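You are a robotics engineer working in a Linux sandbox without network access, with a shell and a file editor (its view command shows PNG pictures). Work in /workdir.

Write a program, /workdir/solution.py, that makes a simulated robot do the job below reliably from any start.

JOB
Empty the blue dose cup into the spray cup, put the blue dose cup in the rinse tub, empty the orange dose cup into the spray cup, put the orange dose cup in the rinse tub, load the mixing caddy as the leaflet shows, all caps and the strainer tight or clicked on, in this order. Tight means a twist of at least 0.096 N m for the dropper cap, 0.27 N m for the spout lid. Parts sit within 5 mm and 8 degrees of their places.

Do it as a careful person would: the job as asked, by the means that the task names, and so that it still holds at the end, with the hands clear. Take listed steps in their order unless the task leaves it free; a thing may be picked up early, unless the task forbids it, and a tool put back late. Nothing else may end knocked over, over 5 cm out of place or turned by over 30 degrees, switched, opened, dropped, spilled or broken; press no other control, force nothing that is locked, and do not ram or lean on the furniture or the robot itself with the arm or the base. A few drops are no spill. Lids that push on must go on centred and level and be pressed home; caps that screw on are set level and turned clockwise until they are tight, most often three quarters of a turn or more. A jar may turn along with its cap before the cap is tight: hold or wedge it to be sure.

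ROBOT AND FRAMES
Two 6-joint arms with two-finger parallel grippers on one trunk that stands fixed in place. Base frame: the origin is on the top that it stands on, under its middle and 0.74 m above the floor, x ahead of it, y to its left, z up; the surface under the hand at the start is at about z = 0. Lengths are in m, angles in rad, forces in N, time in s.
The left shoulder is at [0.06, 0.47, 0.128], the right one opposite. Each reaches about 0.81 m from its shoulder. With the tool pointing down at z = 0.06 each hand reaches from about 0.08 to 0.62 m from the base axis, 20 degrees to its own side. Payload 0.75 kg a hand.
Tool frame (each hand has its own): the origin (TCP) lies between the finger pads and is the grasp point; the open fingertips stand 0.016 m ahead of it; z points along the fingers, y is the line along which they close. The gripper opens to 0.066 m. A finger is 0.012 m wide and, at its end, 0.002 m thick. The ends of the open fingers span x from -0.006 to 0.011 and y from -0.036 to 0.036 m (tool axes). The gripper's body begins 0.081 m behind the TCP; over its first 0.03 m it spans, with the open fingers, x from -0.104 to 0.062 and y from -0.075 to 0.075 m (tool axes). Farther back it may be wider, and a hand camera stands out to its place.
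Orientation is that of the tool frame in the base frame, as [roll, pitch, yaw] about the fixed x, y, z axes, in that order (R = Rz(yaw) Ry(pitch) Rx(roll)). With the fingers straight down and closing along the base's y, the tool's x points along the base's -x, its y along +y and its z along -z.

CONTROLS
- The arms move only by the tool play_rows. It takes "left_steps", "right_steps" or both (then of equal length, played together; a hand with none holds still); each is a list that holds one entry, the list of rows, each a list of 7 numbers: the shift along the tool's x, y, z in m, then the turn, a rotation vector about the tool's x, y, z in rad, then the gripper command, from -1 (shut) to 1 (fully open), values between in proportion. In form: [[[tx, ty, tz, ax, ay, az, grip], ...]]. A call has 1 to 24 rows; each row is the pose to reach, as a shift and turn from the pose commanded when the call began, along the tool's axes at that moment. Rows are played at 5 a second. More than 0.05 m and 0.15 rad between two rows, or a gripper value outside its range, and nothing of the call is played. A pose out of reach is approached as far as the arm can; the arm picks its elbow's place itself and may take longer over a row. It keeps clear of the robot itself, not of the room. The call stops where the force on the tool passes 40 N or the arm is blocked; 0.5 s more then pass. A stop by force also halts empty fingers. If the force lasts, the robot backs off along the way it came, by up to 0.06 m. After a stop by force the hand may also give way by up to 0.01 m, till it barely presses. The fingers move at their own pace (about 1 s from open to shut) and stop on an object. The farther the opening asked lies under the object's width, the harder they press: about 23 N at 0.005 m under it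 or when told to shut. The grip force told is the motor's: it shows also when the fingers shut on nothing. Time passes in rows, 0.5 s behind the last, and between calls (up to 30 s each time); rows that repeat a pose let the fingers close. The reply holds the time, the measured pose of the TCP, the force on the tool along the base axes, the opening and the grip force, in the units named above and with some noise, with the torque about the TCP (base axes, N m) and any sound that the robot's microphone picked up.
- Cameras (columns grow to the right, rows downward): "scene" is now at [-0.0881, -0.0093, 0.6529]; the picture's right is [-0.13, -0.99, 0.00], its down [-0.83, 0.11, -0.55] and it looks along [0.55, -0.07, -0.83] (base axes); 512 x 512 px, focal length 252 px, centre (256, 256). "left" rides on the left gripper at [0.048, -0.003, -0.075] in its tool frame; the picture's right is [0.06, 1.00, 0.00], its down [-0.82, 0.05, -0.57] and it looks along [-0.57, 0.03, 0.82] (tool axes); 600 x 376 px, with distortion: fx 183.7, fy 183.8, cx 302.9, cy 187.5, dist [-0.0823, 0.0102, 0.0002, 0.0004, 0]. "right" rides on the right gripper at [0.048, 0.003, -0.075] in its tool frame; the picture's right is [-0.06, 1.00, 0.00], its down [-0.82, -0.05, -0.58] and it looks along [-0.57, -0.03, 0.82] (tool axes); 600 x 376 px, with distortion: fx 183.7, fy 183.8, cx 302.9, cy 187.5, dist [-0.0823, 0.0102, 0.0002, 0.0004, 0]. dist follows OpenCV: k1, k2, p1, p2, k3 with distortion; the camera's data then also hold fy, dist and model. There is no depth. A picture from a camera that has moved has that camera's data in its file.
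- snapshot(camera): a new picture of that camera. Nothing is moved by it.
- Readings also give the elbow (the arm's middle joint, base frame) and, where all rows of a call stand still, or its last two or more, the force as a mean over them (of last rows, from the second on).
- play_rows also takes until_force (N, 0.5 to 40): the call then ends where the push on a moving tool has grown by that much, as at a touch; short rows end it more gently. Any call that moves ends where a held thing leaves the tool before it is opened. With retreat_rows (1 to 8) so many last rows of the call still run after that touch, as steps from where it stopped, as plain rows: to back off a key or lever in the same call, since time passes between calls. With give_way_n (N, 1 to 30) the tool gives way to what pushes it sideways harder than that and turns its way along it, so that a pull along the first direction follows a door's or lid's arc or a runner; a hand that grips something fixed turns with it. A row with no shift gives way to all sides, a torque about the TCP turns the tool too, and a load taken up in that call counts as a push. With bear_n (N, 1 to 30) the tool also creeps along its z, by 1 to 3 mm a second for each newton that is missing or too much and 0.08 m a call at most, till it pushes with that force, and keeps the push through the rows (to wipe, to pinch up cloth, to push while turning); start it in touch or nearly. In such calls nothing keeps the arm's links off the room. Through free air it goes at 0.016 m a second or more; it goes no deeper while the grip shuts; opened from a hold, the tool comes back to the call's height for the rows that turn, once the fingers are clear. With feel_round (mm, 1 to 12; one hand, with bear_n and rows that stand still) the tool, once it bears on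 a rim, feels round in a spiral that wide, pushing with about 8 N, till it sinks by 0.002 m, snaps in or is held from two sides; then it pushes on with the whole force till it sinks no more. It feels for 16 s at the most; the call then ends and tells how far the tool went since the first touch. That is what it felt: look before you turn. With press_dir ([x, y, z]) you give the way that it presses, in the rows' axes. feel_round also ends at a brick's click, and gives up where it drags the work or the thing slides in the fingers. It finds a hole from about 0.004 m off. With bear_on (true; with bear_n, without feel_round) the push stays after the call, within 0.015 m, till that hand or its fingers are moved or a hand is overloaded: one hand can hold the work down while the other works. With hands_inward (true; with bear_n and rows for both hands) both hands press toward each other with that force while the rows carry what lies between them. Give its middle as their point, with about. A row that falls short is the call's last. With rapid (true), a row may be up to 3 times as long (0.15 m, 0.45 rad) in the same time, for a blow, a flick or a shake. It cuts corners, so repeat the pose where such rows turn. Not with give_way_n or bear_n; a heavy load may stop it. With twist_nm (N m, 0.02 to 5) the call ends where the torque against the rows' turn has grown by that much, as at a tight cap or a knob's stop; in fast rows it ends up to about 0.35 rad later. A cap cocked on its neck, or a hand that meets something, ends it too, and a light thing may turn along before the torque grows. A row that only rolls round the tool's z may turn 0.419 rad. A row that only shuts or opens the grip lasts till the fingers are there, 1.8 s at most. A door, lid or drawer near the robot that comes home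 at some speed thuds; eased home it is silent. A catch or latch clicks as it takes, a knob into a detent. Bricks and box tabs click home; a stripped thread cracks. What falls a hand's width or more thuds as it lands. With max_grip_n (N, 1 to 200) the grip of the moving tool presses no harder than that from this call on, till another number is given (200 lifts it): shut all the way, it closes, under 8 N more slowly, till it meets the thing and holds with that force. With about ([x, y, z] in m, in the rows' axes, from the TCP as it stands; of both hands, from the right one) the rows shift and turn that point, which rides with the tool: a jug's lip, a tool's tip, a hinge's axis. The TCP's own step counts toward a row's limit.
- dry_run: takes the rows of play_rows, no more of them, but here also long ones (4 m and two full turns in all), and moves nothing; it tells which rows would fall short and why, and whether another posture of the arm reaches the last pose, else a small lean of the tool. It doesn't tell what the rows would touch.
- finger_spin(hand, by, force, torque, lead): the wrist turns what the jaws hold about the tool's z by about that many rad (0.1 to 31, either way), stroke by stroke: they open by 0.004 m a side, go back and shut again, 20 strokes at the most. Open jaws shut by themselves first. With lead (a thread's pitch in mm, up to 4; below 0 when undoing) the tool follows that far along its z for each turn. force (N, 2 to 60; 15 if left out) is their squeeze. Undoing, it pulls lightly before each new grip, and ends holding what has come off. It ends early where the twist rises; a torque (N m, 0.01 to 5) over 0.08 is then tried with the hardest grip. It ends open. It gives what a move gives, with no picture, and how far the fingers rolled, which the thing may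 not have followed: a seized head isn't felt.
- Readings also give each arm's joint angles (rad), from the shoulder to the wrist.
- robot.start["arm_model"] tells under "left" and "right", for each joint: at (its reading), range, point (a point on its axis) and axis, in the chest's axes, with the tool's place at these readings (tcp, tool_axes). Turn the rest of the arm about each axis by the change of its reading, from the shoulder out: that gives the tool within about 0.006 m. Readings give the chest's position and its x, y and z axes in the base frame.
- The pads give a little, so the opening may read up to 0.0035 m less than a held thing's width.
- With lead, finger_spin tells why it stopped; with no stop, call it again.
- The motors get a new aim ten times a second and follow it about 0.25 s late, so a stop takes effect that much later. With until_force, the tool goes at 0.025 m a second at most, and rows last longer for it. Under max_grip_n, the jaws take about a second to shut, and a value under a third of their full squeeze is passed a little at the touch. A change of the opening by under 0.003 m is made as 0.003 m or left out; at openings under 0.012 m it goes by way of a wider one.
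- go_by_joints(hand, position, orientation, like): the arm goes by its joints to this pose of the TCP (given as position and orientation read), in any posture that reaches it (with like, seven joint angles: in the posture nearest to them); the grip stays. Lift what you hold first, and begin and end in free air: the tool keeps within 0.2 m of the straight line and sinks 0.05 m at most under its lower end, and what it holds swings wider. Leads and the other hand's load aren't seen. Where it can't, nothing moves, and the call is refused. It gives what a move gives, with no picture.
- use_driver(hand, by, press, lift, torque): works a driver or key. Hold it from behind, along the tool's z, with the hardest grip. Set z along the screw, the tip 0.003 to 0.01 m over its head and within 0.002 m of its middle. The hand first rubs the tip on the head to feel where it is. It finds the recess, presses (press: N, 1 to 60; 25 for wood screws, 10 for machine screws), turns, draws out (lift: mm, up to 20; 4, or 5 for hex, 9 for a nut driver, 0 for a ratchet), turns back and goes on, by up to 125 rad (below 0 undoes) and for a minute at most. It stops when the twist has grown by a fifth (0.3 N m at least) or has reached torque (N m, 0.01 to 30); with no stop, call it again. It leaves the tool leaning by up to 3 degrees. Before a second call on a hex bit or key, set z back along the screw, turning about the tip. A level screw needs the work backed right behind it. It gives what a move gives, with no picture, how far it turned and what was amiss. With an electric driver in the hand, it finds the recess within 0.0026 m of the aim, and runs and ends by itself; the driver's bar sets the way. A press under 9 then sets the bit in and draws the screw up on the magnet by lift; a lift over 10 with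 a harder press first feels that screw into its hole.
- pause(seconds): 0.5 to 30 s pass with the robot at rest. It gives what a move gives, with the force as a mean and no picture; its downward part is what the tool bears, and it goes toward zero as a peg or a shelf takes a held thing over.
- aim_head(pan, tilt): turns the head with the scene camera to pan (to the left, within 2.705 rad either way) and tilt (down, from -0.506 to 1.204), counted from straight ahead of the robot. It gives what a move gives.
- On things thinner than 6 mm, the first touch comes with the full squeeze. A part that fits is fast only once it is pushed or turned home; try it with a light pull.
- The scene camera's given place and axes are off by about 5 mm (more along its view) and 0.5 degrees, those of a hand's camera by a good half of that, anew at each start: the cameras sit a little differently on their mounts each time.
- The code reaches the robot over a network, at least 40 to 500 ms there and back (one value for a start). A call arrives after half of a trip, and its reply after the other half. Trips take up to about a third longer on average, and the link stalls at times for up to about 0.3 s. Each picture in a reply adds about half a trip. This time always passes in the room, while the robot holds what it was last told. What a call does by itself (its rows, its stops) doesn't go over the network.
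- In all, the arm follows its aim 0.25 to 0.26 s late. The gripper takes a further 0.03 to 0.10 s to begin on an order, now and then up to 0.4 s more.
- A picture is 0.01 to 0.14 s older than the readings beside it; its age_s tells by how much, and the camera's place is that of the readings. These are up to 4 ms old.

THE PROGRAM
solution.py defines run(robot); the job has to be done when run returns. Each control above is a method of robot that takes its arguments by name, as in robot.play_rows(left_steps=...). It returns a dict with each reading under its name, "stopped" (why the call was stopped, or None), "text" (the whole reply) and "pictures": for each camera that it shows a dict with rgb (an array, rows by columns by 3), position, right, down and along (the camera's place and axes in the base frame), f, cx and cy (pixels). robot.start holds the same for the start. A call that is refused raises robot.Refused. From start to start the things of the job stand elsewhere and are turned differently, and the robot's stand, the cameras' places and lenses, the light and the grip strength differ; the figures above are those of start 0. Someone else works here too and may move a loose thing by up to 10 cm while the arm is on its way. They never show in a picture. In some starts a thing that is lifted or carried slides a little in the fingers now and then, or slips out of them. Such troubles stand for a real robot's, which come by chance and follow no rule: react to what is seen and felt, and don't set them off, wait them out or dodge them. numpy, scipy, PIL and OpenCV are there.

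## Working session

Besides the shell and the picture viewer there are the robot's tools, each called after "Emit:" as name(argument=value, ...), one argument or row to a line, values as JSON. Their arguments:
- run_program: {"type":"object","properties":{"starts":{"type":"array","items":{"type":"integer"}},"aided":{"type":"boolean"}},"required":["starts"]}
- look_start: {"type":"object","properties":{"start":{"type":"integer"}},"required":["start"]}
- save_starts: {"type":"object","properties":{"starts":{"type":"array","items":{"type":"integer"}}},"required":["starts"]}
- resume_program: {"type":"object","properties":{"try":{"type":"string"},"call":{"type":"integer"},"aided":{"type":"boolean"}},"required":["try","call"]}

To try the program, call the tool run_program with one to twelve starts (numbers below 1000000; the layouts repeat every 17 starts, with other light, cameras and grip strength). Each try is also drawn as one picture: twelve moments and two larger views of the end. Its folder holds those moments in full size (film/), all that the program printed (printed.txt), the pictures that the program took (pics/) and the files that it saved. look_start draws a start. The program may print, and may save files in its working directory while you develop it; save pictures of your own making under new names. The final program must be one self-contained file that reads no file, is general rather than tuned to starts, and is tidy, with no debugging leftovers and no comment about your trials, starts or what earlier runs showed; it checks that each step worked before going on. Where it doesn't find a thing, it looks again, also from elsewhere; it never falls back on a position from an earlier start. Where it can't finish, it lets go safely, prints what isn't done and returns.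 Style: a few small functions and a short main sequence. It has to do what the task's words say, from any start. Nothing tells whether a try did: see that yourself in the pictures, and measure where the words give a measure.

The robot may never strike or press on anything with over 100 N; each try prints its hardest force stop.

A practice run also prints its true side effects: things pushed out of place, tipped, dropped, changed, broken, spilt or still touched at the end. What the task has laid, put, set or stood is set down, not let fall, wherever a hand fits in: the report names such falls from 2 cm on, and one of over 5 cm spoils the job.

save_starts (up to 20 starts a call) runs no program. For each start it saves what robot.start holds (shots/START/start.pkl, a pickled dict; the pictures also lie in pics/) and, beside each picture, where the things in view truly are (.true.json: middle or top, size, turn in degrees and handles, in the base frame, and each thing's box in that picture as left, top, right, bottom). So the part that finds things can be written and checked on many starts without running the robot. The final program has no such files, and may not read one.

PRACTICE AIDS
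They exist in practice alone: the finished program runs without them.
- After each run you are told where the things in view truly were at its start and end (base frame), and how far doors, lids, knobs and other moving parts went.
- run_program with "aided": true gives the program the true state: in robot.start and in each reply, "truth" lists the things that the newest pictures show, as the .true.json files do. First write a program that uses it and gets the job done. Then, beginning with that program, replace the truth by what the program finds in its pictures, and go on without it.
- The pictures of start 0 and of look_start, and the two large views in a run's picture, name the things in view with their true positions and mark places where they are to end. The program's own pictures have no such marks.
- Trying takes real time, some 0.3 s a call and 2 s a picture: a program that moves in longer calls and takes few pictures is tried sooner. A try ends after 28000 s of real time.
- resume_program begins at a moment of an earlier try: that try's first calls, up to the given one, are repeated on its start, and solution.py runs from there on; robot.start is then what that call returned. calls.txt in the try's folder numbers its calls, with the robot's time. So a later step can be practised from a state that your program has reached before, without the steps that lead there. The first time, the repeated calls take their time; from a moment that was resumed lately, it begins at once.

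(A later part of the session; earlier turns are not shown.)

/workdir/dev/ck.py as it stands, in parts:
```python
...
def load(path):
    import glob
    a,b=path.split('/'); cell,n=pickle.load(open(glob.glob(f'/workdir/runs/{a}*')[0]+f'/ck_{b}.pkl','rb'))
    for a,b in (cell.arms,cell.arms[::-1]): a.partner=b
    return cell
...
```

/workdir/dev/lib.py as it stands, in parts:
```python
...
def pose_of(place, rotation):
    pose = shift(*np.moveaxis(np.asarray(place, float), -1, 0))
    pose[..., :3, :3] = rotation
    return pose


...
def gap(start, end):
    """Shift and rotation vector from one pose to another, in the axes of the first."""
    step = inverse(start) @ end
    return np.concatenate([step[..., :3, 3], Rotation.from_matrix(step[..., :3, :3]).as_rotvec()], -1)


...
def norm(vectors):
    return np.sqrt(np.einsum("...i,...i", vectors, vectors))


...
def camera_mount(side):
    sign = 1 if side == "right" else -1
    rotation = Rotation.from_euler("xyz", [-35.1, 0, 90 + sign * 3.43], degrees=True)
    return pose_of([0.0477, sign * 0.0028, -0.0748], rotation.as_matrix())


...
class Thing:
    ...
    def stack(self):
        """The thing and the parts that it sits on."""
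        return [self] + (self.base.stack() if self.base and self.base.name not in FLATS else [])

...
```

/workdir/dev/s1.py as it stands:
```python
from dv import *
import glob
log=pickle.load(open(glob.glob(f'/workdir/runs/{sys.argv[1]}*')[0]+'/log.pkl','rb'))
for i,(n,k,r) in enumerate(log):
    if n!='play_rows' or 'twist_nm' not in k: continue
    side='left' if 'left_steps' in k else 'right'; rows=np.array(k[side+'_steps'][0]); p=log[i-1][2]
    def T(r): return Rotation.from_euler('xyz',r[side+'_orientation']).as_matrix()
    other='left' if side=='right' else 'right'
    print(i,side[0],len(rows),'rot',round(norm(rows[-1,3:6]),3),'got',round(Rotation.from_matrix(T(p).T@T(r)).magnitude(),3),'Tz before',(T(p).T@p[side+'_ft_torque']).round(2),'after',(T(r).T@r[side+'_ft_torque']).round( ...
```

```bash
cd /workdir/runs; head -c 1500 /tmp/mon.txt; sed -n '/STEP 7/,/^\[ 420\]/p' 036_start5/out.txt | grep -vE "settle|CHECK" | sed 's/; the commanded.*//' | cut -c1-200; cd ../dev; python3 s1.py 036_start5 | head -12
```

```text
bash: line 188: setsid: command not found
[ 274] STEP 7 screw the orange cap on the reducer real 682
[ 274] make_room  reducer function
[ 274]   plan_twist (3.453,hold(right,grip(w51,l70),1),hold(left,grip(w29,l-0),11))
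[ 274] pick  orange cap hold(right,grip(w29,l30),1)
[ 274]   approach  orange cap hold(right,grip(w29,l30),1)
[ 276]     look right dtool [ 0.4 -0.2  0.1] ora_cap:86
[ 278]     look right dtool [-0.1 -0.3  0.1] ora_cap:83
[ 282]   fingers right (0,200) -> 0.0281 33.5 moved [ 0.3  0.3 -0.3]
[ 284]   look right dtool [-0.2 -0.1 -0.2] ora_cap:100(1.4,1.8)
[ 284] set_down  orange cap seat(reducer,[0.359 0.111 0.146])
[ 284]   TROUBLE the right arm cannot bring the orange cap to its place
[ 284] recover  keep_load=1
[ 286]   look right dtool [-0.6  0.1 -0.2] ora_cap:94
[ 286] find  reducer
[ 286]   inspect  reducer
[ 288]     look left dtool [-1.1  0.8 -0.8] ora_cap:95(1.4,4.9)
[ 290]     look left dtool [ 0.7  0.9 -0.7] 
[ 290]    -> bool
[ 291] set_down  orange cap seat(reducer,[0.359 0.111 0.146])
[ 297]   look right dtool [-0.2 -1.4  0.4] rin_tub:73(3.6,0.6) ora_cap:91(0.5,1.7)
[ 301]   look left dtool [-0.2  1.1 -0.1] ora_cap:87(0.4,1.4)
[ 301]   lower orange cap seat(reducer,[0.359 0.111 0.146])
[ 308]    -> False
[ 310]   look right dtool [-0.3 -0.4 -0.4] ora_cap:92
[ 318]   look left dtool [-0.9 -0.1 -1.1] ora_cap:87
[ 318]   lower orange cap seat(reducer,[0.359 0.111 0.146])
[ 325]    -> False
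[ 327]   look right dtool [-0.   0.2 -1.7] ora_cap:94
[ 329]   look left dtool [-0.9 -0.6 -0.8] ora_cap:83
[ 329]   lower orange cap seat(reducer,[0.359 0.112 0.146])
[ 332]    -> False
[ 334]   look right dtool [-0.7 -0.  -0.6] ora_cap:89
[ 340]   look left dtool [-0.9 -0.7 -0.8] ora_cap:57
[ 340]   lower orange cap seat(reducer,[0.358 0.111 0.146])
[ 344]    -> True
[ 344] let_go  orange cap reducer
[ 346]   fingers right (0.0433) -> 0.043 0.1 moved [-2.2 -0.6  2.2]
[ 348]   look right dtool [-0.5  0.2 -1.6] gloss:47 ora_cap:86(1.5,0.4)
[ 352] screw_on  reducer orange cap
[ 352]   plan_twist (3.542,hold(left,grip(w51,l70),1),hold(right,grip(w29,l45),11))
[ 352]   approach  reducer hold(left,grip(w51,l70),1)
[ 354]     look left dtool [-0.8 -0.7 -1.2] reduc:88(1.1,0.5)
[ 356]     look left dtool [-1.1 -0.4 -1.3] reduc:86
[ 361]   fingers left (0,200) -> 0.05 32.5 moved [0.1 0.1 0. ]
[ 361]   approach  orange cap hold(right,grip(w29,l45),1)
[ 364]     look right dtool [-1.7  0.  -0.6] ora_cap:93
[ 367]     look right dtool [-0.7 -0.3 -0.3] ora_cap:90
[ 379]   fingers right (0,200) -> 0.0282 33.1 moved [-0.1  1.3 -0. ]
[ 380]   STOPPED stopped in row 18 (right hand): the held thing left the tool
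[ 380]   TEXT stopped in row 18 (right hand): the held thing left the tool
[ 381]   TROUBLE the right arm was stopped: stopped in row 18 (right hand): the held thing left the tool
[ 381] recover  keep_load=2
[ 383]   fingers right (0.014) -> 0.014 0.1 moved [ 0.7  0.3 -0.1]
[ 386]   fingers left (0.064) -> 0.064 0.0 moved [ 0.  -0.5 -0.8]
[ 389] find  reducer
[ 389]   inspect  reducer
[ 391]     look left dtool [-0.5  0.7 -0.7] spo_lid:100(4.5,5.8)
[ 393]     look left dtool [-0.1  0.  -0.9] 
[ 393]     reconsidered reducer [0.358 0.11  0.009] 0 -> [0.36  0.11  0.009] 0
[ 393]    -> bool
[ 394] screw_on  reducer orange cap
[ 394]   plan_twist (3.155,hold(left,grip(w51,l-70),1),hold(right,grip(w29,l45),10))
[ 394]   approach  reducer hold(left,grip(w51,l-70),1)
[ 397]     look left dtool [ 1.2  1.9 -1.2] reduc:83(1.1,0.4)
[ 400]     look left dtool [ 0.8  0.  -1.5] reduc:85
[ 403]   fingers left (0,200) -> 0.0499 32.2 moved [-0.2  0.3 -0.5]
[ 403]   approach  orange cap hold(right,grip(w29,l45),1)
[ 406]     look right dtool [-1.2 -0.  -0.6] spo_lid:68(2.2,2.8) ora_cap:90
[ 409]     look right dtool [-0.6 -0.1 -0.2] ora_cap:88
[ 415]   fingers right (0,200) -> 0.0284 33.0 moved [ 0.1  0.9 -0.7]
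[ 416]   STOPPED stopped in row 19 (right hand): the held thing left the tool
[ 416]   TEXT stopped in row 19 (right hand): the held thing left the tool
[ 417]   TROUBLE the right arm was stopped: stopped in row 19 (right hand): the held thing left the tool
[ 417] recover  keep_load=0
[ 419]   fingers right (0.014) -> 0.014 0.0 moved [ 0.3  0.4 -0.2]
[ 422]   fingers left (0.0639) -> 0.0638 0.0 moved [ 0.8  0.6 -1.9]
[ 426] find  reducer
[ 426]   inspect  reducer
[ 428]     look left dtool [-1.5  0.3 -0.4] 
[ 430]     look left dtool [ 1.2  1.1 -0.9] 
[ 430]    -> bool
[ 431] screw_on  reducer orange cap
[ 431]   plan_twist (3.056,hold(left,grip(w51,l-70),1),hold(right,grip(w29,l55),11))
[ 431]   approach  reducer hold(left,grip(w51,l-70),1)
[ 434]     look left dtool [ 0.9  0.5 -1.2] reduc:82
[ 441]     look left dtool [ 0.8 -0.1 -1.3] reduc:83
[ 444]   fingers left (0,200) -> 0.05 33.4 moved [-0.1  0.2 -0.1]
[ 444]   approach  orange cap hold(right,grip(w29,l55),1)
[ 447]     look right dtool [-1.3 -0.8 -0.6] ora_cap:90
[ 449]     look right dtool [-0.  -1.1 -0. ] ora_cap:94
[ 461]   fingers right (0,200) -> 0.0282 32.7 moved [-0.5  1.2 -1.2]
[ 462]   STOPPED stopped in row 18 (right hand): the held thing left the tool
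[ 462]   TEXT stopped in row 18 (right hand): the held thing left the tool
[ 463]   TROUBLE the right arm was stopped: stopped in row 18 (right hand): the held thing left the tool
[ 463] recover  keep_load=1
[ 465]   fingers right (0.014) -> 0.014 0.1 moved [ 1.2  0.4 -0.1]
[ 468]   fingers left (0.0639) -> 0.0638 0.1 moved [ 1.   0.5 -2.3]
[ 472] find  reducer
[ 472]   inspect  reducer
[ 474]     look left dtool [-0.5 -0.1 -0.3] 
[ 476]     look left dtool [ 0.1  0.1 -0.9] 
[ 476]    -> bool
[ 477] screw_on  reducer orange cap
[ 477]   plan_twist (2.978,hold(left,grip(w51,l-80),1),hold(right,grip(w29,l55),11))
[ 477]   approach  reducer hold(left,grip(w51,l-80),1)
[ 480]     look left dtool [ 0.8  1.2 -0.5] reduc:87
[ 487]     look left dtool [ 0.9  0.5 -1.4] reduc:83
[ 492]   fingers left (0,200) -> 0.0502 32.9 moved [-0.3  0.  -0.4]
[ 492]   approach  orange cap hold(right,grip(w29,l55),1)
[ 495]     look right dtool [-0.8 -0.3 -1.4] caddy:91(1.2,0.1) ora_cap:91
[ 499]     look right dtool [-0.7 -0.1 -0.3] ora_cap:94
[ 505]   fingers right (0,200) -> 0.0282 32.9 moved [ 0.1  0.3 -0.6]
[ 506]   STOPPED stopped in row 22 (right hand): the held thing left the tool
[ 506]   TEXT stopped in row 22 (right hand): the held thing left the tool
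[ 507]   TROUBLE the right arm was stopped: stopped in row 22 (right hand): the held thing left the tool
[ 507] recover  keep_load=2
[ 509]   fingers right (0.014) -> 0.014 0.0 moved [ 0.4  0.  -0.1]
[ 512]   fingers left (0.0642) -> 0.0641 0.0 moved [ 1.4  0.8 -2.1]
[ 517] find  reducer
[ 517]   inspect  reducer
[ 519]     look left dtool [-1.5  0.6 -1.2] 
[ 521]     look left dtool [ 1.4  1.3 -0.5] 
[ 521]    -> bool
[ 522] screw_on  reducer orange cap
[ 522]   plan_twist (3.113,hold(right,grip(w51,l70),1),hold(left,grip(w29,l-0),10))
[ 522]   approach  reducer hold(right,grip(w51,l70),1)
[ 525]     look right dtool [-0.2 -1.3 -0.8] reduc:53 spo_lid:82(0.3,1.3)
[ 527]     look right dtool [ 0.1 -0.7 -1.1] caddy:41 reduc:51
[ 534]   fingers right (0,200) -> 0.0494 32.8 moved [ 0.  -0.1 -0.2]
[ 534]   approach  orange cap hold(left,grip(w29,l-0),1)
[ 537]     look left dtool [ 1.3  0.7 -0.5] reduc:90(1.2,0.2) ora_cap:88
[ 544]     look left dtool [ 1.3 -0.7  0.5] ora_cap:81
[ 558]   fingers left (0,200) -> 0.028 33.5 moved [-0.1 -0.9 -0. ]
[ 561]   fingers left (0.0393) -> 0.0389 0.0 moved [ 2.5  1.3 -5.3]
[ 561]   stroke 9 grip(w29,l-0) resisted False cap z 146.8 ([0.365, 0.102, 0.155], -178.0, 2, [0.145, 0.165]) ([0.363, 0.103, 0.084], -12.0, 2, [0.01, 0.159])
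[ 562]   look left dtool [ 0.3 -2.4  0.5] ora_cap:92
[ 570]   fingers left (0,200) -> 0.0283 33.3 moved [ 0.1 -0.6 -0.4]
[ 573]   fingers left (0.0393) -> 0.0392 0.0 moved [ 1.8  0.8 -3.9]
[ 573]   stroke 9 grip(w29,l-0) resisted False cap z 146.8 ([0.366, 0.102, 0.156], 107.0, 2, [0.146, 0.166]) ([0.363, 0.103, 0.086], -12.0, 2, [0.01, 0.161])
[ 574]   look left dtool [ 0.4 -1.2  0. ] reduc:85(1.2,1.1) ora_cap:95
[ 582]   fingers left (0,200) -> 0.0281 32.6 moved [ 0.1 -0.7 -1.1]
[ 585]   fingers left (0.0393) -> 0.0391 0.0 moved [ 1.4  0.6 -1.3]
[ 585]   stroke 9 grip(w29,l-0) resisted False cap z 147.1 ([0.368, 0.101, 0.156], 24.0, 3, [0.145, 0.167]) ([0.364, 0.102, 0.086], -12.0, 3, [0.011, 0.162])
[ 586]   look left dtool [ 0.5 -1.1  0.1] ora_cap:94
[ 594]   fingers left (0,200) -> 0.0281 32.8 moved [-0.3 -1.  -0.5]
[ 597]   fingers left (0.0393) -> 0.0391 0.0 moved [ 1.4  0.9 -1.8]
[ 597]   stroke 9 grip(w29,l-0) resisted False cap z 147.2 ([0.368, 0.101, 0.156], -59.0, 3, [0.145, 0.166]) ([0.364, 0.102, 0.087], -12.0, 3, [0.011, 0.162])
[ 598]   look left dtool [ 0.3 -1.1 -0.1] ora_cap:94
[ 606]   fingers left (0,200) -> 0.0282 33.2 moved [-0.4 -0.8  0.1]
[ 609]   fingers left (0.0393) -> 0.0392 0.1 moved [ 0.9  0.3 -1.5]
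[ 609]   stroke 9 grip(w29,l-0) resisted False cap z 146.9 ([0.369, 0.101, 0.155], -112.0, 4, [0.144, 0.166]) ([0.364, 0.102, 0.086], -12.0, 4, [0.011, 0.162])
[ 610]   look left dtool [ 0.4 -1.1  0.1] ora_cap:93
[ 618]   fingers left (0,200) -> 0.0283 32.7 moved [ 0.  -0.7 -0.2]
[ 621]   fingers left (0.0393) -> 0.0394 0.1 moved [ 1.3  0.4 -1. ]
[ 621]   stroke 9 grip(w29,l-0) resisted False cap z 146.1 ([0.369, 0.101, 0.154], -166.0, 4, [0.143, 0.165]) ([0.364, 0.102, 0.086], -12.0, 4, [0.01, 0.162])
[ 622]   look left dtool [ 0.3 -1.2 -0. ] ora_cap:90
[ 630]   fingers left (0,200) -> 0.0282 33.1 moved [-0.2 -0.8  0. ]
[ 631]   STOPPED stopped in row 8 (left hand): the torque grew by the amount asked
[ 631]   TEXT stopped in row 8 (left hand): the torque grew by the amount asked
[ 634]   fingers left (0.0393) -> 0.0394 0.0 moved [-9.3  1.8 -0.7]
[ 634]   stroke 9 grip(w29,l-0) resisted True cap z 145.3 ([0.368, 0.1, 0.151], 170.0, 3, [0.141, 0.162]) ([0.365, 0.101, 0.083], -13.0, 3, [0.008, 0.159])
[ 635]   look left dtool [ 0.7  0.3 -0.1] reduc:85(2.5,1.1) ora_cap:81
[ 643]   fingers left (0,200) -> 0.0282 32.8 moved [ 0.1 -0.4 -0.3]
[ 644]   STOPPED stopped in row 3 (left hand): the torque grew by the amount asked
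[ 644]   TEXT stopped in row 3 (left hand): the torque grew by the amount asked
[ 647]   fingers left (0.0393) -> 0.0392 0.1 moved [-0.5  0.1  0.1]
[ 647]   stroke 3 grip(w29,l-0) resisted True cap z 143.0 ([0.367, 0.1, 0.151], 171.0, 3, [0.141, 0.161]) ([0.365, 0.101, 0.083], -13.0, 3, [0.008, 0.158])
[ 648]   look left dtool [1.1 0.1 0.3] ora_cap:93
[ 651]   fingers left (0.0393) -> 0.0392 0.1 moved [-0.3  0.   0. ]
[ 653]   look left dtool [ 1.2 -0.3 -0. ] reduc:88 ora_cap:80
[ 657]   fingers right (0.0652) -> 0.0655 0.0 moved [0.  0.9 1.7]
[ 659]   look right dtool [-1.  -0.3 -0.8] caddy:42 reduc:24(3.5,2.6) ora_cap:70(3.1,2.5)
[ 661] STEP 8 have the capped reducer in the caddy real 1344
[ 661] find  capped reducer
[ 661]   inspect  capped reducer
[ 663]     look left dtool [-1.6  0.8  0.1] cap_red:33
[ 665]     look left dtool [ 1.3  0.9 -0.4] cap_red:29 gloss:38
[ 665]     reconsidered capped reducer [0.361 0.106 0.008] 4 -> [0.362 0.108 0.008] 0
[ 665]    -> bool
[ 666] STEP 9 screw the blue cap on the gloss real 1355
[ 666] make_room  gloss function
[ 666]   plan_twist (0.7934,hold(right,grip(w42,l-70),1),hold(left,grip(w27,l30),8))
[ 666] pick  blue cap hold(right,grip(w27,l-12),1)
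[ 666]   approach  blue cap hold(right,grip(w27,l-12),1)
[ 668]     look right dtool [ 0.4  1.5 -0.5] blu_cap:93
[ 672]     look right dtool [0.5 0.3 0.2] blu_cap:95
[ 676]   fingers right (0,200) -> 0.0259 32.9 moved [-0.1 -0.2  0. ]
[ 678]   look right dtool [ 0.2  0.6 -0. ] blu_cap:90
[ 678] set_down  blue cap seat(gloss,[0.359 0.025 0.116])
[ 680]   look right dtool [-1.6  0.8  0.5] cap_red:48 gloss:82 blu_cap:86
[ 688]   look left dtool [-1.5 -0.8  0.2] blu_cap:95
[ 688]   lower blue cap seat(gloss,[0.359 0.025 0.116])
[ 696]    -> True
[ 696] let_go  blue cap gloss
[ 698]   fingers right (0.0413) -> 0.0409 0.0 moved [-1.  -0.1  0.3]
[ 700]   look right dtool [ 0.3  1.  -0. ] gloss:84(1.3,0.5) blu_cap:94
[ 704] screw_on  gloss blue cap
[ 704]   plan_twist (0.7654,hold(right,grip(w42,l-70),1),hold(left,grip(w27,l20),7))
[ 704]   approach  gloss hold(right,grip(w42,l-70),1)
[ 707]     look right dtool [ 0.8  0.7 -0.8] gloss:72
[ 713]     look right dtool [ 0.4  0.5 -0.7] cap_red:46 gloss:69 paint:43
[ 720]   fingers right (0,200) -> 0.0409 32.9 moved [-0.4  0.  -0. ]
[ 720]   approach  blue cap hold(left,grip(w27,l20),1)
[ 722]     look left dtool [-0.8 -0.9  0. ] blu_cap:95
[ 729]     look left dtool [-1.4 -0.7 -0.3] blu_cap:98
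[ 734]   fingers left (0,200) -> 0.0262 32.5 moved [ 0.1  0.2 -0. ]
[ 737]   fingers left (0.0373) -> 0.0372 0.1 moved [-0.4 -0.1 -0. ]
[ 737]   stroke 6 grip(w27,l20) resisted False cap z 116.4 ([0.358, 0.018, 0.124], 48.0, 0, [0.115, 0.134]) ([0.358, 0.018, 0.067], -66.0, 0, [0.008, 0.126])
[ 738]   look left dtool [-1.5  0.  -0.1] blu_cap:86
[ 741]   fingers left (0,200) -> 0.0258 33.4 moved [ 0.1 -0.  -0.3]
[ 744]   fingers left (0.0373) -> 0.0368 0.0 moved [-0.5 -0.3 -0.1]
[ 744]   stroke 6 grip(w27,l20) resisted False cap z 115.7 ([0.359, 0.018, 0.124], -12.0, 0, [0.114, 0.134]) ([0.358, 0.018, 0.067], -66.0, 0, [0.008, 0.127])
[ 745]   look left dtool [-1.4  0.  -0.1] blu_cap:92
[ 748]   fingers left (0,200) -> 0.0262 33.7 moved [ 0.2 -0.3 -0.1]
[ 751]   fingers left (0.0373) -> 0.0371 0.0 moved [ 0.8 -0.  -2.3]
[ 751]   stroke 6 grip(w27,l20) resisted False cap z 115.1 ([0.359, 0.018, 0.123], -72.0, 0, [0.114, 0.133]) ([0.358, 0.018, 0.067], -66.0, 0, [0.008, 0.127])
[ 752]   look left dtool [-1.5 -0.1 -0.2] blu_cap:84
[ 755]   fingers left (0,200) -> 0.0262 33.0 moved [0.4 0.5 0. ]
[ 758]   fingers left (0.0373) -> 0.0372 0.1 moved [ 0.7 -0.3 -1.8]
[ 758]   stroke 6 grip(w27,l20) resisted False cap z 114.8 ([0.359, 0.018, 0.123], -132.0, 0, [0.114, 0.133]) ([0.358, 0.018, 0.068], -66.0, 0, [0.009, 0.127])
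[ 759]   look left dtool [-1.5 -0.2 -0.4] blu_cap:88
[ 762]   fingers left (0,200) -> 0.0258 32.7 moved [ 0.3  0.4 -0. ]
[ 765]   fingers left (0.0373) -> 0.0368 0.1 moved [ 0.4  0.7 -1. ]
[ 765]   stroke 6 grip(w27,l20) resisted False cap z 114.5 ([0.359, 0.018, 0.123], 167.0, 1, [0.113, 0.132]) ([0.359, 0.018, 0.068], -66.0, 1, [0.008, 0.127])
[ 766]   look left dtool [-1.5 -0.3 -0.3] blu_cap:83
[ 769]   fingers left (0,200) -> 0.0262 33.0 moved [ 0.3  0.5 -0.1]
[ 772]   fingers left (0.0373) -> 0.0371 0.1 moved [-0.5 -0.8  0.2]
[ 772]   stroke 6 grip(w27,l20) resisted False cap z 113.8 ([0.359, 0.017, 0.122], 108.0, 1, [0.112, 0.132]) ([0.359, 0.018, 0.067], -67.0, 1, [0.008, 0.127])
[ 773]   look left dtool [-1.6  0.3 -0.4] blu_cap:84
[ 776]   fingers left (0,200) -> 0.0262 33.5 moved [-0.2  0.8  0.1]
[ 779]   fingers left (0.0373) -> 0.0371 0.0 moved [-0.8  0.  -0.1]
[ 779]   stroke 6 grip(w27,l20) resisted False cap z 113.4 ([0.36, 0.018, 0.122], 47.0, 1, [0.113, 0.132]) ([0.359, 0.018, 0.068], -66.0, 1, [0.009, 0.128])
[ 780]   look left dtool [-1.3  0.  -0.6] blu_cap:82
< truncated lines 235-271 >
...ap:90
[ 849]   lower black cap seat(paint,[ 0.357 -0.051  0.095])
[ 857]    -> True
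[ 857] let_go  black cap paint
[ 859]   fingers right (0.0393) -> 0.0391 0.0 moved [-0.   0.4 -0.3]
[ 861]   look right dtool [0.1 0.6 0.2] cap_glo:35 bla_cap:88
[ 864] screw_on  paint black cap
[ 864]   plan_twist (3.24,hold(right,grip(w36,l-70),1),hold(left,grip(w25,l-20),11))
[ 864]   approach  paint hold(right,grip(w36,l-70),1)
[ 867]     look right dtool [0.6 0.2 0.5] cap_glo:44 paint:86 bla_cap:73(1.2,0.4)
[ 874]     look right dtool [ 0.1  0.4 -0.1] cap_glo:32 paint:79
[ 880]   fingers right (0,200) -> 0.0338 33.1 moved [-0.1  0.1  0. ]
[ 880]   approach  black cap hold(left,grip(w25,l-20),1)
[ 882]     look left dtool [-0.1  1.2  0.3] cap_glo:30 bla_cap:82
[ 884]     look left dtool [0.4 0.9 0.2] cap_glo:6 bla_cap:84
[ 893]   fingers left (0,200) -> 0.0242 33.5 moved [-0.5  0.6 -0.3]
[ 896]   fingers left (0.0353) -> 0.0352 0.0 moved [ 0.  -0.6 -1.4]
[ 896]   stroke 10 grip(w25,l-20) resisted False cap z 93.2 ([0.356, -0.056, 0.103], -138.0, 0, [0.094, 0.113]) ([0.356, -0.056, 0.057], -25.0, 0, [0.009, 0.106])
[ 897]   look left dtool [ 1.1  0.8 -0.4] bla_cap:93
[ 901]   fingers left (0,200) -> 0.0242 33.0 moved [-0.1 -0.  -0.2]
[ 904]   fingers left (0.0353) -> 0.035 0.1 moved [1.  0.5 2.4]
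[ 904]   stroke 10 grip(w25,l-20) resisted False cap z 93.6 ([0.356, -0.055, 0.103], 122.0, 1, [0.094, 0.113]) ([0.356, -0.056, 0.058], -26.0, 1, [0.009, 0.107])
[ 905]   look left dtool [ 1.1  1.  -0.2] cap_glo:6 bla_cap:92
[ 909]   fingers left (0,200) -> 0.024 32.8 moved [ 0.6 -0.7  1.7]
[ 912]   fingers left (0.0353) -> 0.035 0.0 moved [-0.7  0.6 -0.2]
[ 912]   stroke 10 grip(w25,l-20) resisted False cap z 93.5 ([0.356, -0.054, 0.102], 23.0, 1, [0.093, 0.112]) ([0.356, -0.055, 0.058], -26.0, 1, [0.009, 0.107])
[ 913]   look left dtool [ 1.1  0.9 -0.3] cap_glo:18 bla_cap:86
[ 917]   fingers left (0,200) -> 0.0239 32.6 moved [-0.  -0.4 -0.4]
[ 920]   fingers left (0.0353) -> 0.0349 0.0 moved [ 0.7 -0.3  0.1]
[ 920]   stroke 10 grip(w25,l-20) resisted False cap z 92.8 ([0.356, -0.054, 0.101], -77.0, 2, [0.091, 0.112]) ([0.356, -0.056, 0.058], -26.0, 2, [0.008, 0.107])
[ 921]   look left dtool [ 0.9  0.6 -0.3] cap_glo:11 paint:98(1.1,0.8) bla_cap:92
[ 925]   fingers left (0,200) -> 0.024 32.7 moved [-0.2 -0.6  0.5]
[ 928]   fingers left (0.0353) -> 0.035 0.0 moved [0.3 0.7 0.7]
[ 928]   stroke 10 grip(w25,l-20) resisted False cap z 91.8 ([0.355, -0.053, 0.1], -177.0, 3, [0.09, 0.111]) ([0.356, -0.055, 0.057], -26.0, 3, [0.008, 0.107])
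[ 929]   look left dtool [ 1.   0.7 -0.4] cap_glo:16 bla_cap:95
[ 933]   fingers left (0,200) -> 0.0242 33.1 moved [-1.2 -0.6 -0.2]
[ 936]   fingers left (0.0353) -> 0.0348 0.0 moved [-0.3 -0.1 -0.6]
[ 936]   stroke 10 grip(w25,l-20) resisted False cap z 90.5 ([0.353, -0.05, 0.1], 140.0, 6, [0.089, 0.111]) ([0.355, -0.053, 0.058], -27.0, 6, [0.007, 0.109])
[ 937]   look left dtool [ 1.1  0.9 -0.6] cap_glo:24 paint:100(0.6,1.8) bla_cap:97
[ 940]   fingers left (0,200) -> 0.0242 32.8 moved [-0.6 -1.  -0.2]
[ 941]   STOPPED stopped in row 2 (left hand): the torque grew by the amount asked
[ 941]   TEXT stopped in row 2 (left hand): the torque grew by the amount asked
[ 944]   fingers left (0.0353) -> 0.0352 0.1 moved [ 0.  -0.8  0.8]
[ 944]   stroke 10 grip(w25,l-20) resisted True cap z 90.2 ([0.353, -0.049, 0.101], 142.0, 6, [0.089, 0.112]) ([0.355, -0.053, 0.058], -27.0, 6, [0.008, 0.109])
[ 945]   look left dtool [-0.5  0.3  0.3] caddy:30 cap_glo:43 paint:71(1.2,1.1) bla_cap:82(0.5,1.1)
[ 950]   fingers left (0,200) -> 0.0242 32.7 moved [ 0.3  0.1 -0.5]
[ 951]   STOPPED stopped in row 3 (left hand): the torque grew by the amount asked
[ 951]   TEXT stopped in row 3 (left hand): the torque grew by the amount asked
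[ 954]   fingers left (0.0353) -> 0.0349 0.0 moved [-0.1  0.2 -0. ]
[ 954]   stroke 3 grip(w25,l-20) resisted True cap z 91.0 ([0.352, -0.048, 0.1], 141.0, 7, [0.089, 0.112]) ([0.355, -0.053, 0.058], -27.0, 7, [0.007, 0.109])
[ 955]   look left dtool [-0.4  1.1  0.1] caddy:41 bla_cap:82
[ 958]   fingers left (0.0353) -> 0.0349 0.0 moved [ 0.1 -0.1 -0.1]
[ 960]   look left dtool [ 0.6  1.1 -0.3] cap_glo:17 paint:100 bla_cap:95
[ 963]   fingers right (0.0502) -> 0.0498 0.1 moved [-0.5  0.3  1. ]
[ 965]   look right dtool [0.1 0.8 0.1] cap_glo:37 paint:90(3.5,2.6) spr_cup:47 bla_cap:92(2.6,3.8)
[ 967] STEP 12 have the capped paint in the caddy real 1859
[ 967] find  capped gloss
[ 967]   inspect  capped gloss
[ 969]     look left dtool [ 0.2  1.  -0.2] cap_glo:27 cap_pai:88(0.9,1.5)
[ 971]     look left dtool [-0.  -0.9 -0.4] cap_glo:29
[ 971]     reconsidered capped gloss [0.36  0.024 0.007] 2 -> [0.36  0.022 0.008] 1
[ 971]    -> bool
[ 973] STEP 13 stand the spray cup in the caddy real 1871
[ 973] pick  spray cup hold(left,grip(w52,l-0),1)
[ 973]   approach  spray cup hold(left,grip(w52,l-0),1)
[ 975]     look left dtool [ 0.8  1.2 -0.2] spr_cup:86
[ 977]     look left dtool [0.1 0.7 0.3] spr_cup:86
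[ 979]   fingers left (0,14) -> 0.0508 11.9 moved [ 0.5  0.1 -0.3]
[ 981]   look left dtool [0.7 1.  0.1] spr_cup:79(1.0,0.2)
[ 981] set_down  spray cup seat(caddy,[0.284 0.031 0.008])
[ 983]   look left dtool [-0.1  1.3 -0. ] caddy:80 spr_cup:82
[ 988]   look right dtool [-0.6 -0.6  0.2] cap_red:46 cap_pai:37 spr_cup:64
[ 988]   lower spray cup seat(caddy,[0.284 0.031 0.008])
[ 997]    -> True
[ 997] let_go  spray cup caddy
[ 999]   fingers left (0.066) -> 0.0658 0.1 moved [-0.5  0.1  0.2]
[1001]   look left dtool [ 0.1  1.2 -0.1] spr_cup:94
[1004] STEP 14 screw the spout lid on real 1923
[1004] make_room  spray cup function
[1004]   plan_twist (1.541,hold(left,grip(w52,l-70),1),hold(right,grip(w60,l-0),7))
[1004] pick  spout lid hold(left,grip(w20,l-0),1)
[1004]   approach  spout lid hold(left,grip(w20,l-0),1)
[1006]     look left dtool [-0.8  1.6  0.2] spo_lid:92
[1008]     look left dtool [-0.7  1.   0.1] spo_lid:82
[1012]   fingers left (0,200) -> 0.0181 32.9 moved [-0.1  0.1 -0.1]
[1014]   look left dtool [-0.7  0.9 -0.1] spo_lid:51(3.3,4.9)
[1014] set_down  spout lid seat(spray cup,[0.285 0.031 0.084])
[1017]   look left dtool [ 0.   0.6 -0.7] spr_cup:100 spo_lid:48
[1025]   look right dtool [ 0.1  0.9 -0.4] cap_pai:42 spo_lid:69
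[1025]   lower spout lid seat(spray cup,[0.285 0.031 0.084])
[1028]    -> False
[1030]   look left dtool [ 0.2  1.7 -0.2] spr_cup:81 spo_lid:35
[1030]   TROUBLE the spout lid is not where it was
[1030] recover  keep_load=1
[1033]   look left dtool [-0.7  1.7  0.5] spo_lid:83(4.9,0.8)
[1035] find  spray cup
[1035]   inspect  spray cup
[1037]     look right dtool [ 1.  -0.3  0.3] cap_pai:39
[1039]     look right dtool [-0.6  0.2 -0.3] 
[1039]    -> bool
[1040] set_down  spout lid seat(spray cup,[0.285 0.03  0.085])
[1042]   look left dtool [-0.1  0.6 -0.3] spr_cup:86 spo_lid:84
[1046]   look right dtool [-0.3  0.1 -0.7] cap_pai:41 spo_lid:80
[1046]   lower spout lid seat(spray cup,[0.285 0.03  0.085])
[1050]    -> False
[1052]   look left dtool [0.3 1.3 0.2] spo_lid:84
[1057]   look right dtool [0.3 0.6 0.4] spo_lid:80
[1057]   lower spout lid seat(spray cup,[0.285 0.03  0.085])
[1060]    -> True
[1060] let_go  spout lid spray cup
[1062]   fingers left (0.034) -> 0.0335 0.0 moved [-0.  -0.1 -0.1]
[1064]   look left dtool [0.3 1.4 0. ] spo_lid:90
[1066] screw_on  spray cup spout lid
[1066]   plan_twist (1.539,hold(left,grip(w52,l-70),1),hold(right,grip(w60,l-0),7))
[1066]   approach  spray cup hold(left,grip(w52,l-70),1)
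[1069]     look left dtool [ 0.2 -0.1  0.6] cup_boa:72(9.3,0.2) spr_cup:80(1.1,0.3) spo_lid:80(1.3,0.2) dus_cap:49
[1072]     look left dtool [0.3 0.3 1.1] caddy:28 rin_tub:48 spr_cup:90
[1075]   fingers left (0,200) -> 0.0514 32.7 moved [-0.2 -0.1 -0.1]
[1075]   approach  spout lid hold(right,grip(w60,l-0),1)
[1078]     look right dtool [-0.4 -0.8  0. ] cup_boa:40(4.7,0.1) spo_lid:83
[1085]     look right dtool [-0.5 -0.2  0.1] cup_boa:100(8.9,0.2) cap_red:45 spo_lid:82
[1094]   fingers right (0,200) -> 0.0586 32.4 moved [-0.4 -1.2  0.5]
[1097]   fingers right (0.066) -> 0.066 0.0 moved [ 0.4  0.2 -0.3]
[1097]   stroke 6 grip(w60,l-0) resisted False cap z 84.9 ([0.282, 0.024, 0.101], 81.0, 0, [0.084, 0.118]) ([0.282, 0.024, 0.05], 2.0, 0, [0.009, 0.091])
[1098]   look right dtool [-0.5  0.2 -0.2] spo_lid:77
[1101]   fingers right (0,200) -> 0.0578 32.9 moved [-0.2  0.4 -0.1]
[1104]   fingers right (0.066) -> 0.066 0.1 moved [ 0.1  0.1 -0.2]
[1104]   stroke 6 grip(w60,l-0) resisted False cap z 84.5 ([0.282, 0.024, 0.101], 22.0, 0, [0.084, 0.118]) ([0.282, 0.024, 0.05], 2.0, 0, [0.009, 0.092])
[1105]   look right dtool [-0.3  0.1 -0.1] cap_glo:45 spo_lid:79
[1112]   fingers right (0,200) -> 0.0578 33.0 moved [ 0.2 -0.1 -0. ]
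[1115]   fingers right (0.066) -> 0.066 0.0 moved [ 0.2  0.1 -0.2]
[1115]   stroke 6 grip(w60,l-0) resisted False cap z 84.1 ([0.281, 0.023, 0.1], -38.0, 0, [0.083, 0.117]) ([0.282, 0.024, 0.05], 2.0, 0, [0.009, 0.092])
[1116]   look right dtool [-0.8  0.1  0. ] cap_glo:49 spo_lid:74
[1121]   fingers right (0,200) -> 0.0584 32.4 moved [-0.2 -0.6 -0.4]
[1124]   fingers right (0.066) -> 0.066 0.0 moved [ 0.2 -0.4  0.7]
[1124]   stroke 6 grip(w60,l-0) resisted False cap z 83.3 ([0.282, 0.024, 0.099], -97.0, 1, [0.082, 0.117]) ([0.282, 0.024, 0.051], 2.0, 1, [0.009, 0.092])
[1125]   look right dtool [-0.8  0.3  0.1] spo_lid:74
[1129]   fingers right (0,200) -> 0.0583 32.9 moved [ 0.2 -0.3 -0.2]
[1132]   fingers right (0.066) -> 0.066 0.1 moved [ 0.  -0.  -0.2]
[1132]   stroke 6 grip(w60,l-0) resisted False cap z 82.8 ([0.281, 0.024, 0.099], -157.0, 1, [0.082, 0.117]) ([0.282, 0.024, 0.051], 1.0, 1, [0.01, 0.093])
[1133]   look right dtool [-0.5 -0.   0.3] spo_lid:80
[1137]   fingers right (0,200) -> 0.0571 32.5 moved [-0.1 -0.   0.4]
[1140]   fingers right (0.066) -> 0.066 0.0 moved [-0.3  0.5  1.1]
[1140]   stroke 6 grip(w60,l-0) resisted False cap z 82.8 ([0.281, 0.023, 0.099], 144.0, 1, [0.081, 0.117]) ([0.282, 0.024, 0.051], -1.0, 1, [0.01, 0.093])
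[1141]   look right dtool [-0.5 -0.1  0.1] spo_lid:76
[1144]   fingers right (0,200) -> 0.0582 32.8 moved [ 0.2  0.4 -0.1]
[1145]   STOPPED stopped in row 3 (right hand): the torque grew by the amount asked
[1145]   TEXT stopped in row 3 (right hand): the torque grew by the amount asked
[1147]   fingers right (0.066) -> 0.066 0.2 moved [-1.5 -1.6 -6.8]
[1147]   stroke 6 grip(w60,l-0) resisted True cap z 82.4 ([0.28, 0.024, 0.099], 139.0, 1, [0.081, 0.117]) ([0.281, 0.024, 0.051], -6.0, 1, [0.009, 0.093])
[1148]   look right dtool [-0.  -0.1 -0.2] spo_lid:75
[1154]   fingers right (0,200) -> 0.0586 33.4 moved [ 0.1  0.2 -0.4]
[1155]   STOPPED stopped in row 3 (right hand): the torque grew by the amount asked
[1155]   TEXT stopped in row 3 (right hand): the torque grew by the amount asked
[1157]   fingers right (0.066) -> 0.066 0.1 moved [ 0.2 -0.3 -0.5]
[1157]   stroke 3 grip(w60,l-0) resisted True cap z 82.3 ([0.281, 0.024, 0.098], 135.0, 1, [0.081, 0.116]) ([0.281, 0.024, 0.051], -6.0, 1, [0.009, 0.092])
[1158]   look right dtool [-0.4 -0.1 -0.2] spo_lid:68
[1161]   fingers right (0.066) -> 0.066 0.0 moved [-0.  -0.2 -0.5]
[1163]   look right dtool [-0.9 -0.1 -0.3] cap_red:10 spo_lid:79
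[1167]   fingers left (0.066) -> 0.066 0.0 moved [-0.2 -0.2 -0.1]
[1169]   look left dtool [0.1 0.5 0.6] caddy:50 cup_boa:43 spr_cup:71(5.9,1.6) spo_lid:75(7.5,1.1) dus_cap:82(2.8,7.1)
[1171] STEP 15 click the strainer in real 2235
[1171] pick  strainer hold(left,grip(w17,l45),1)
[1171]   approach  strainer hold(left,grip(w17,l45),1)
[1173]     look left dtool [-0.6 -1.   2.5] dus_cap:65(2.9,1.1) strai:89
[1176]     look left dtool [-0.4 -1.   0.2] strai:93
[1183]   fingers left (0,200) -> 0.0149 33.3 moved [-0.1  0.1  0.1]
[1185]   look left dtool [-0.1 -0.6  0.6] strai:95(1.4,1.7)
[1185] set_down  strainer seat(spout lid,[0.282 0.03  0.105])
[1190]   look left dtool [ 0.7 -0.5 -1.2] spo_lid:92 strai:90
[1195]   look right dtool [0.  0.2 0.3] spr_cup:32 strai:71
[1195]   lower strainer seat(spout lid,[0.283 0.03  0.105])
[1198]    -> True
[1198] let_go  strainer spout lid
[1200]   fingers left (0.028) -> 0.0278 0.0 moved [ 0.1 -0.1  0.2]
[1202]   look left dtool [0.4 0.  0.4] spr_cup:43(0.1,1.4) spo_lid:85(2.1,1.0) strai:92(2.0,0.2)
[1205] press  strainer function
[1207]   look left dtool [-0.3  0.8 -0. ] strai:95
[1211]   TEXT heard: snap
[1214] STEP 16 click the dust cap on real 2304
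[1214] pick  dust cap hold(left,grip(w27,l-60),1)
[1214]   approach  dust cap hold(left,grip(w27,l-60),1)
[1216]     look left dtool [-1.3 -0.3 -0.5] blu_dos:42 dus_cap:92(4.4,5.9)
[1219]     look left dtool [-1.  -1.3 -0.4] dus_cap:83
[1226]   fingers left (0,200) -> 0.0262 33.2 moved [-0.5  2.   0.2]
[1228]   look left dtool [-0.9 -0.7  0. ] blu_dos:18 dus_cap:96(2.3,1.2)
[1228] set_down  dust cap seat(spout lid,[0.283 0.03  0.105])
[1232]   look left dtool [ 0.6  0.7 -0.3] spr_cup:20 spo_lid:77 dus_cap:72 strai:96(2.1,0.8)
[1237]   look right dtool [ 0.1 -1.4  0.1] spr_cup:47(3.6,2.5) spo_lid:72(0.8,2.3) dus_cap:97
[1237]   lower dust cap seat(spout lid,[0.283 0.03  0.105])
[1244]    -> True
[1244] let_go  dust cap spout lid
[1246]   fingers left (0.0414) -> 0.0412 0.1 moved [ 0.   0.  -0.1]
[1248]   look left dtool [0.3 0.5 0.3] cap_pai:45 spr_cup:51(1.5,0.6) dus_cap:91(3.2,4.6)
[1251] press  dust cap function
[1253]   look left dtool [0.2 0.3 1.1] spr_cup:46(4.9,4.3) spo_lid:77(2.1,0.9) dus_cap:97(2.9,0.1)
[1256]   TEXT heard: snap
[1259] DONE
380 r 24 rot 0.873 got 0.637 Tz before [-0.11  0.03  0.01] after [ 0.24 -0.08  0.06] baseZ 0.02 other 0.1 0.0 0.05 STOP
416 r 24 rot 0.871 got 0.687 Tz before [-0.21  0.22 -0.02] after [ 0.24 -0.06  0.05] baseZ 0.03 other 0.08 0.0 0.0499 STOP
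462 r 24 rot 0.918 got 0.702 Tz before [-0.19  0.21  0.01] after [-0.24  0.04 -0.05] baseZ -0.09 other 0.07 0.0 0.0499 STOP
506 r 24 rot 0.822 got 0.836 Tz before [-0.12  0.07  0.1 ] after [ 0.23 -0.06 -0.06] baseZ 0.11 other 0.12 0.0 0.0502 STOP
559 l 21 rot 1.571 got 1.574 Tz before [ 0.08  0.1  -0.01] after [-0.06  0.12 -0.  ] baseZ 0.02 other 0.0 0.0278 0.0494 
571 l 21 rot 1.57 got 1.569 Tz before [-0.07 -0.1  -0.02] after [ 0.11 -0.26 -0.05] baseZ 0.01 other 0.05 0.0282 0.0494 
583 l 21 rot 1.57 got 1.575 Tz before [-0.22 -0.12  0.05] after [-0.25  0.27  0.01] baseZ 0.04 other -0.09 0.0281 0.0494 
595 l 21 rot 1.57 got 1.574 Tz before [-0.14 -0.16  0.01] after [-0.37  0.29  0.02] baseZ 0.04 other -0.03 0.0281 0.0494 
607 l 21 rot 1.571 got 1.573 Tz before [-0.03 -0.11  0.02] after [-0.19  0.07  0.01] baseZ 0.01 other -0.11 0.0282 0.0494 
619 l 21 rot 1.571 got 1.561 Tz before [-0.08 -0.11  0.03] after [-0.29  0.14 -0.08] baseZ 0.12 other -0.01 0.0283 0.0494 
631 l 21 rot 1.57 got 0.47 Tz before [-0.04 -0.1   0.03] after [ 0.12 -0.17  0.21] baseZ -0.22 other 0.09 0.0284 0.0494 STOP
644 l 9 rot 0.523 got 0.074 Tz before [-0.15 -0.13 -0.02] after [ 0.11 -0.07  0.21] baseZ -0.22 other 0.13 0.0282 0.0494 STOP
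```

```bash
cd /workdir/dev; export OMP_NUM_THREADS=1; python3 - <<'E'
from dv import *
import glob
for s in range(0,17,3):
    r=pickle.load(open(f'/workdir/shots/{s}/start.pkl','rb'))
    for side in 'left','right':
        p=r['pictures'][side]; cam=pose_of(p['position'],Rotation.from_matrix(np.stack([p['right'],p['down'],p['along']],-1)).as_matrix())
        tool=pose_of(r[side+'_position'],Rotation.from_euler('xyz',r[side+'_orientation']).as_matrix())
        print(s,side,(1000*gap(tool@camera_mount(side),cam)).round(1),end=' | ')
    print()
log=pickle.load(open('/workdir/runs/036_start5/log.pkl','rb'))
last=None
for i,(n,k,r) in enumerate(log):
    for t in r.get('truth') or []:
        if t.get('name')=='mixing caddy':
            c=np.array(t['centre'])
            if last is None or norm(c-last)>.0025: print(i,c,t['yaw']); last=c
for i in range(892,898): print(i,log[i][0],{k:v for k,v in log[i][2].items() if k in('left_position','clock')})
E
```

```text
0 left [-0.3 -0.8 -0.3  1.3 -1.  -0.5] | 0 right [-0.3  0.5  0.3  0.1 -0.5 -0.8] | 
3 left [-0.9 -0.4  0.1  0.5  0.8  0.8] | 3 right [-0.1  0.6  0.3  1.3  0.7 -0.1] | 
6 left [-0.1  1.   0.5  1.4  1.4  0.2] | 6 right [ 0.3  0.1 -0.4  1.6  1.1  0.7] | 
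9 left [-0.8 -0.7 -0.2 -1.5 -1.5  0.8] | 9 right [-0.1  0.4  0.1 -1.9 -1.1  1.2] | 
12 left [ 0.7  0.9  0.5  1.1 -1.1  0.4] | 12 right [ 0.  -0.6 -0.2  0.5 -0.6 -1.2] | 
15 left [ 0.3  0.5  0.5 -1.4 -0.2  1.6] | 15 right [ 0.  -0.  -0.3 -0.5 -0.7  1.3] | 
0 [0.336 0.    0.016] -90.0
70 [0.319 0.025 0.016] -90.0
506 [0.322 0.025 0.016] -91.0
892 play_rows {'clock': 2140.6, 'left_position': [0.3549, -0.0526, 0.1116]}
893 play_rows {'clock': 2142.4, 'left_position': [0.3553, -0.052, 0.112]}
894 play_rows {'clock': 2150.1, 'left_position': [0.3587, -0.0527, 0.1235]}
895 play_rows {'clock': 2151.7, 'left_position': [0.3582, -0.0522, 0.1233]}
896 play_rows {'clock': 2153.5, 'left_position': [0.3576, -0.0516, 0.1246]}
897 snapshot {}
```

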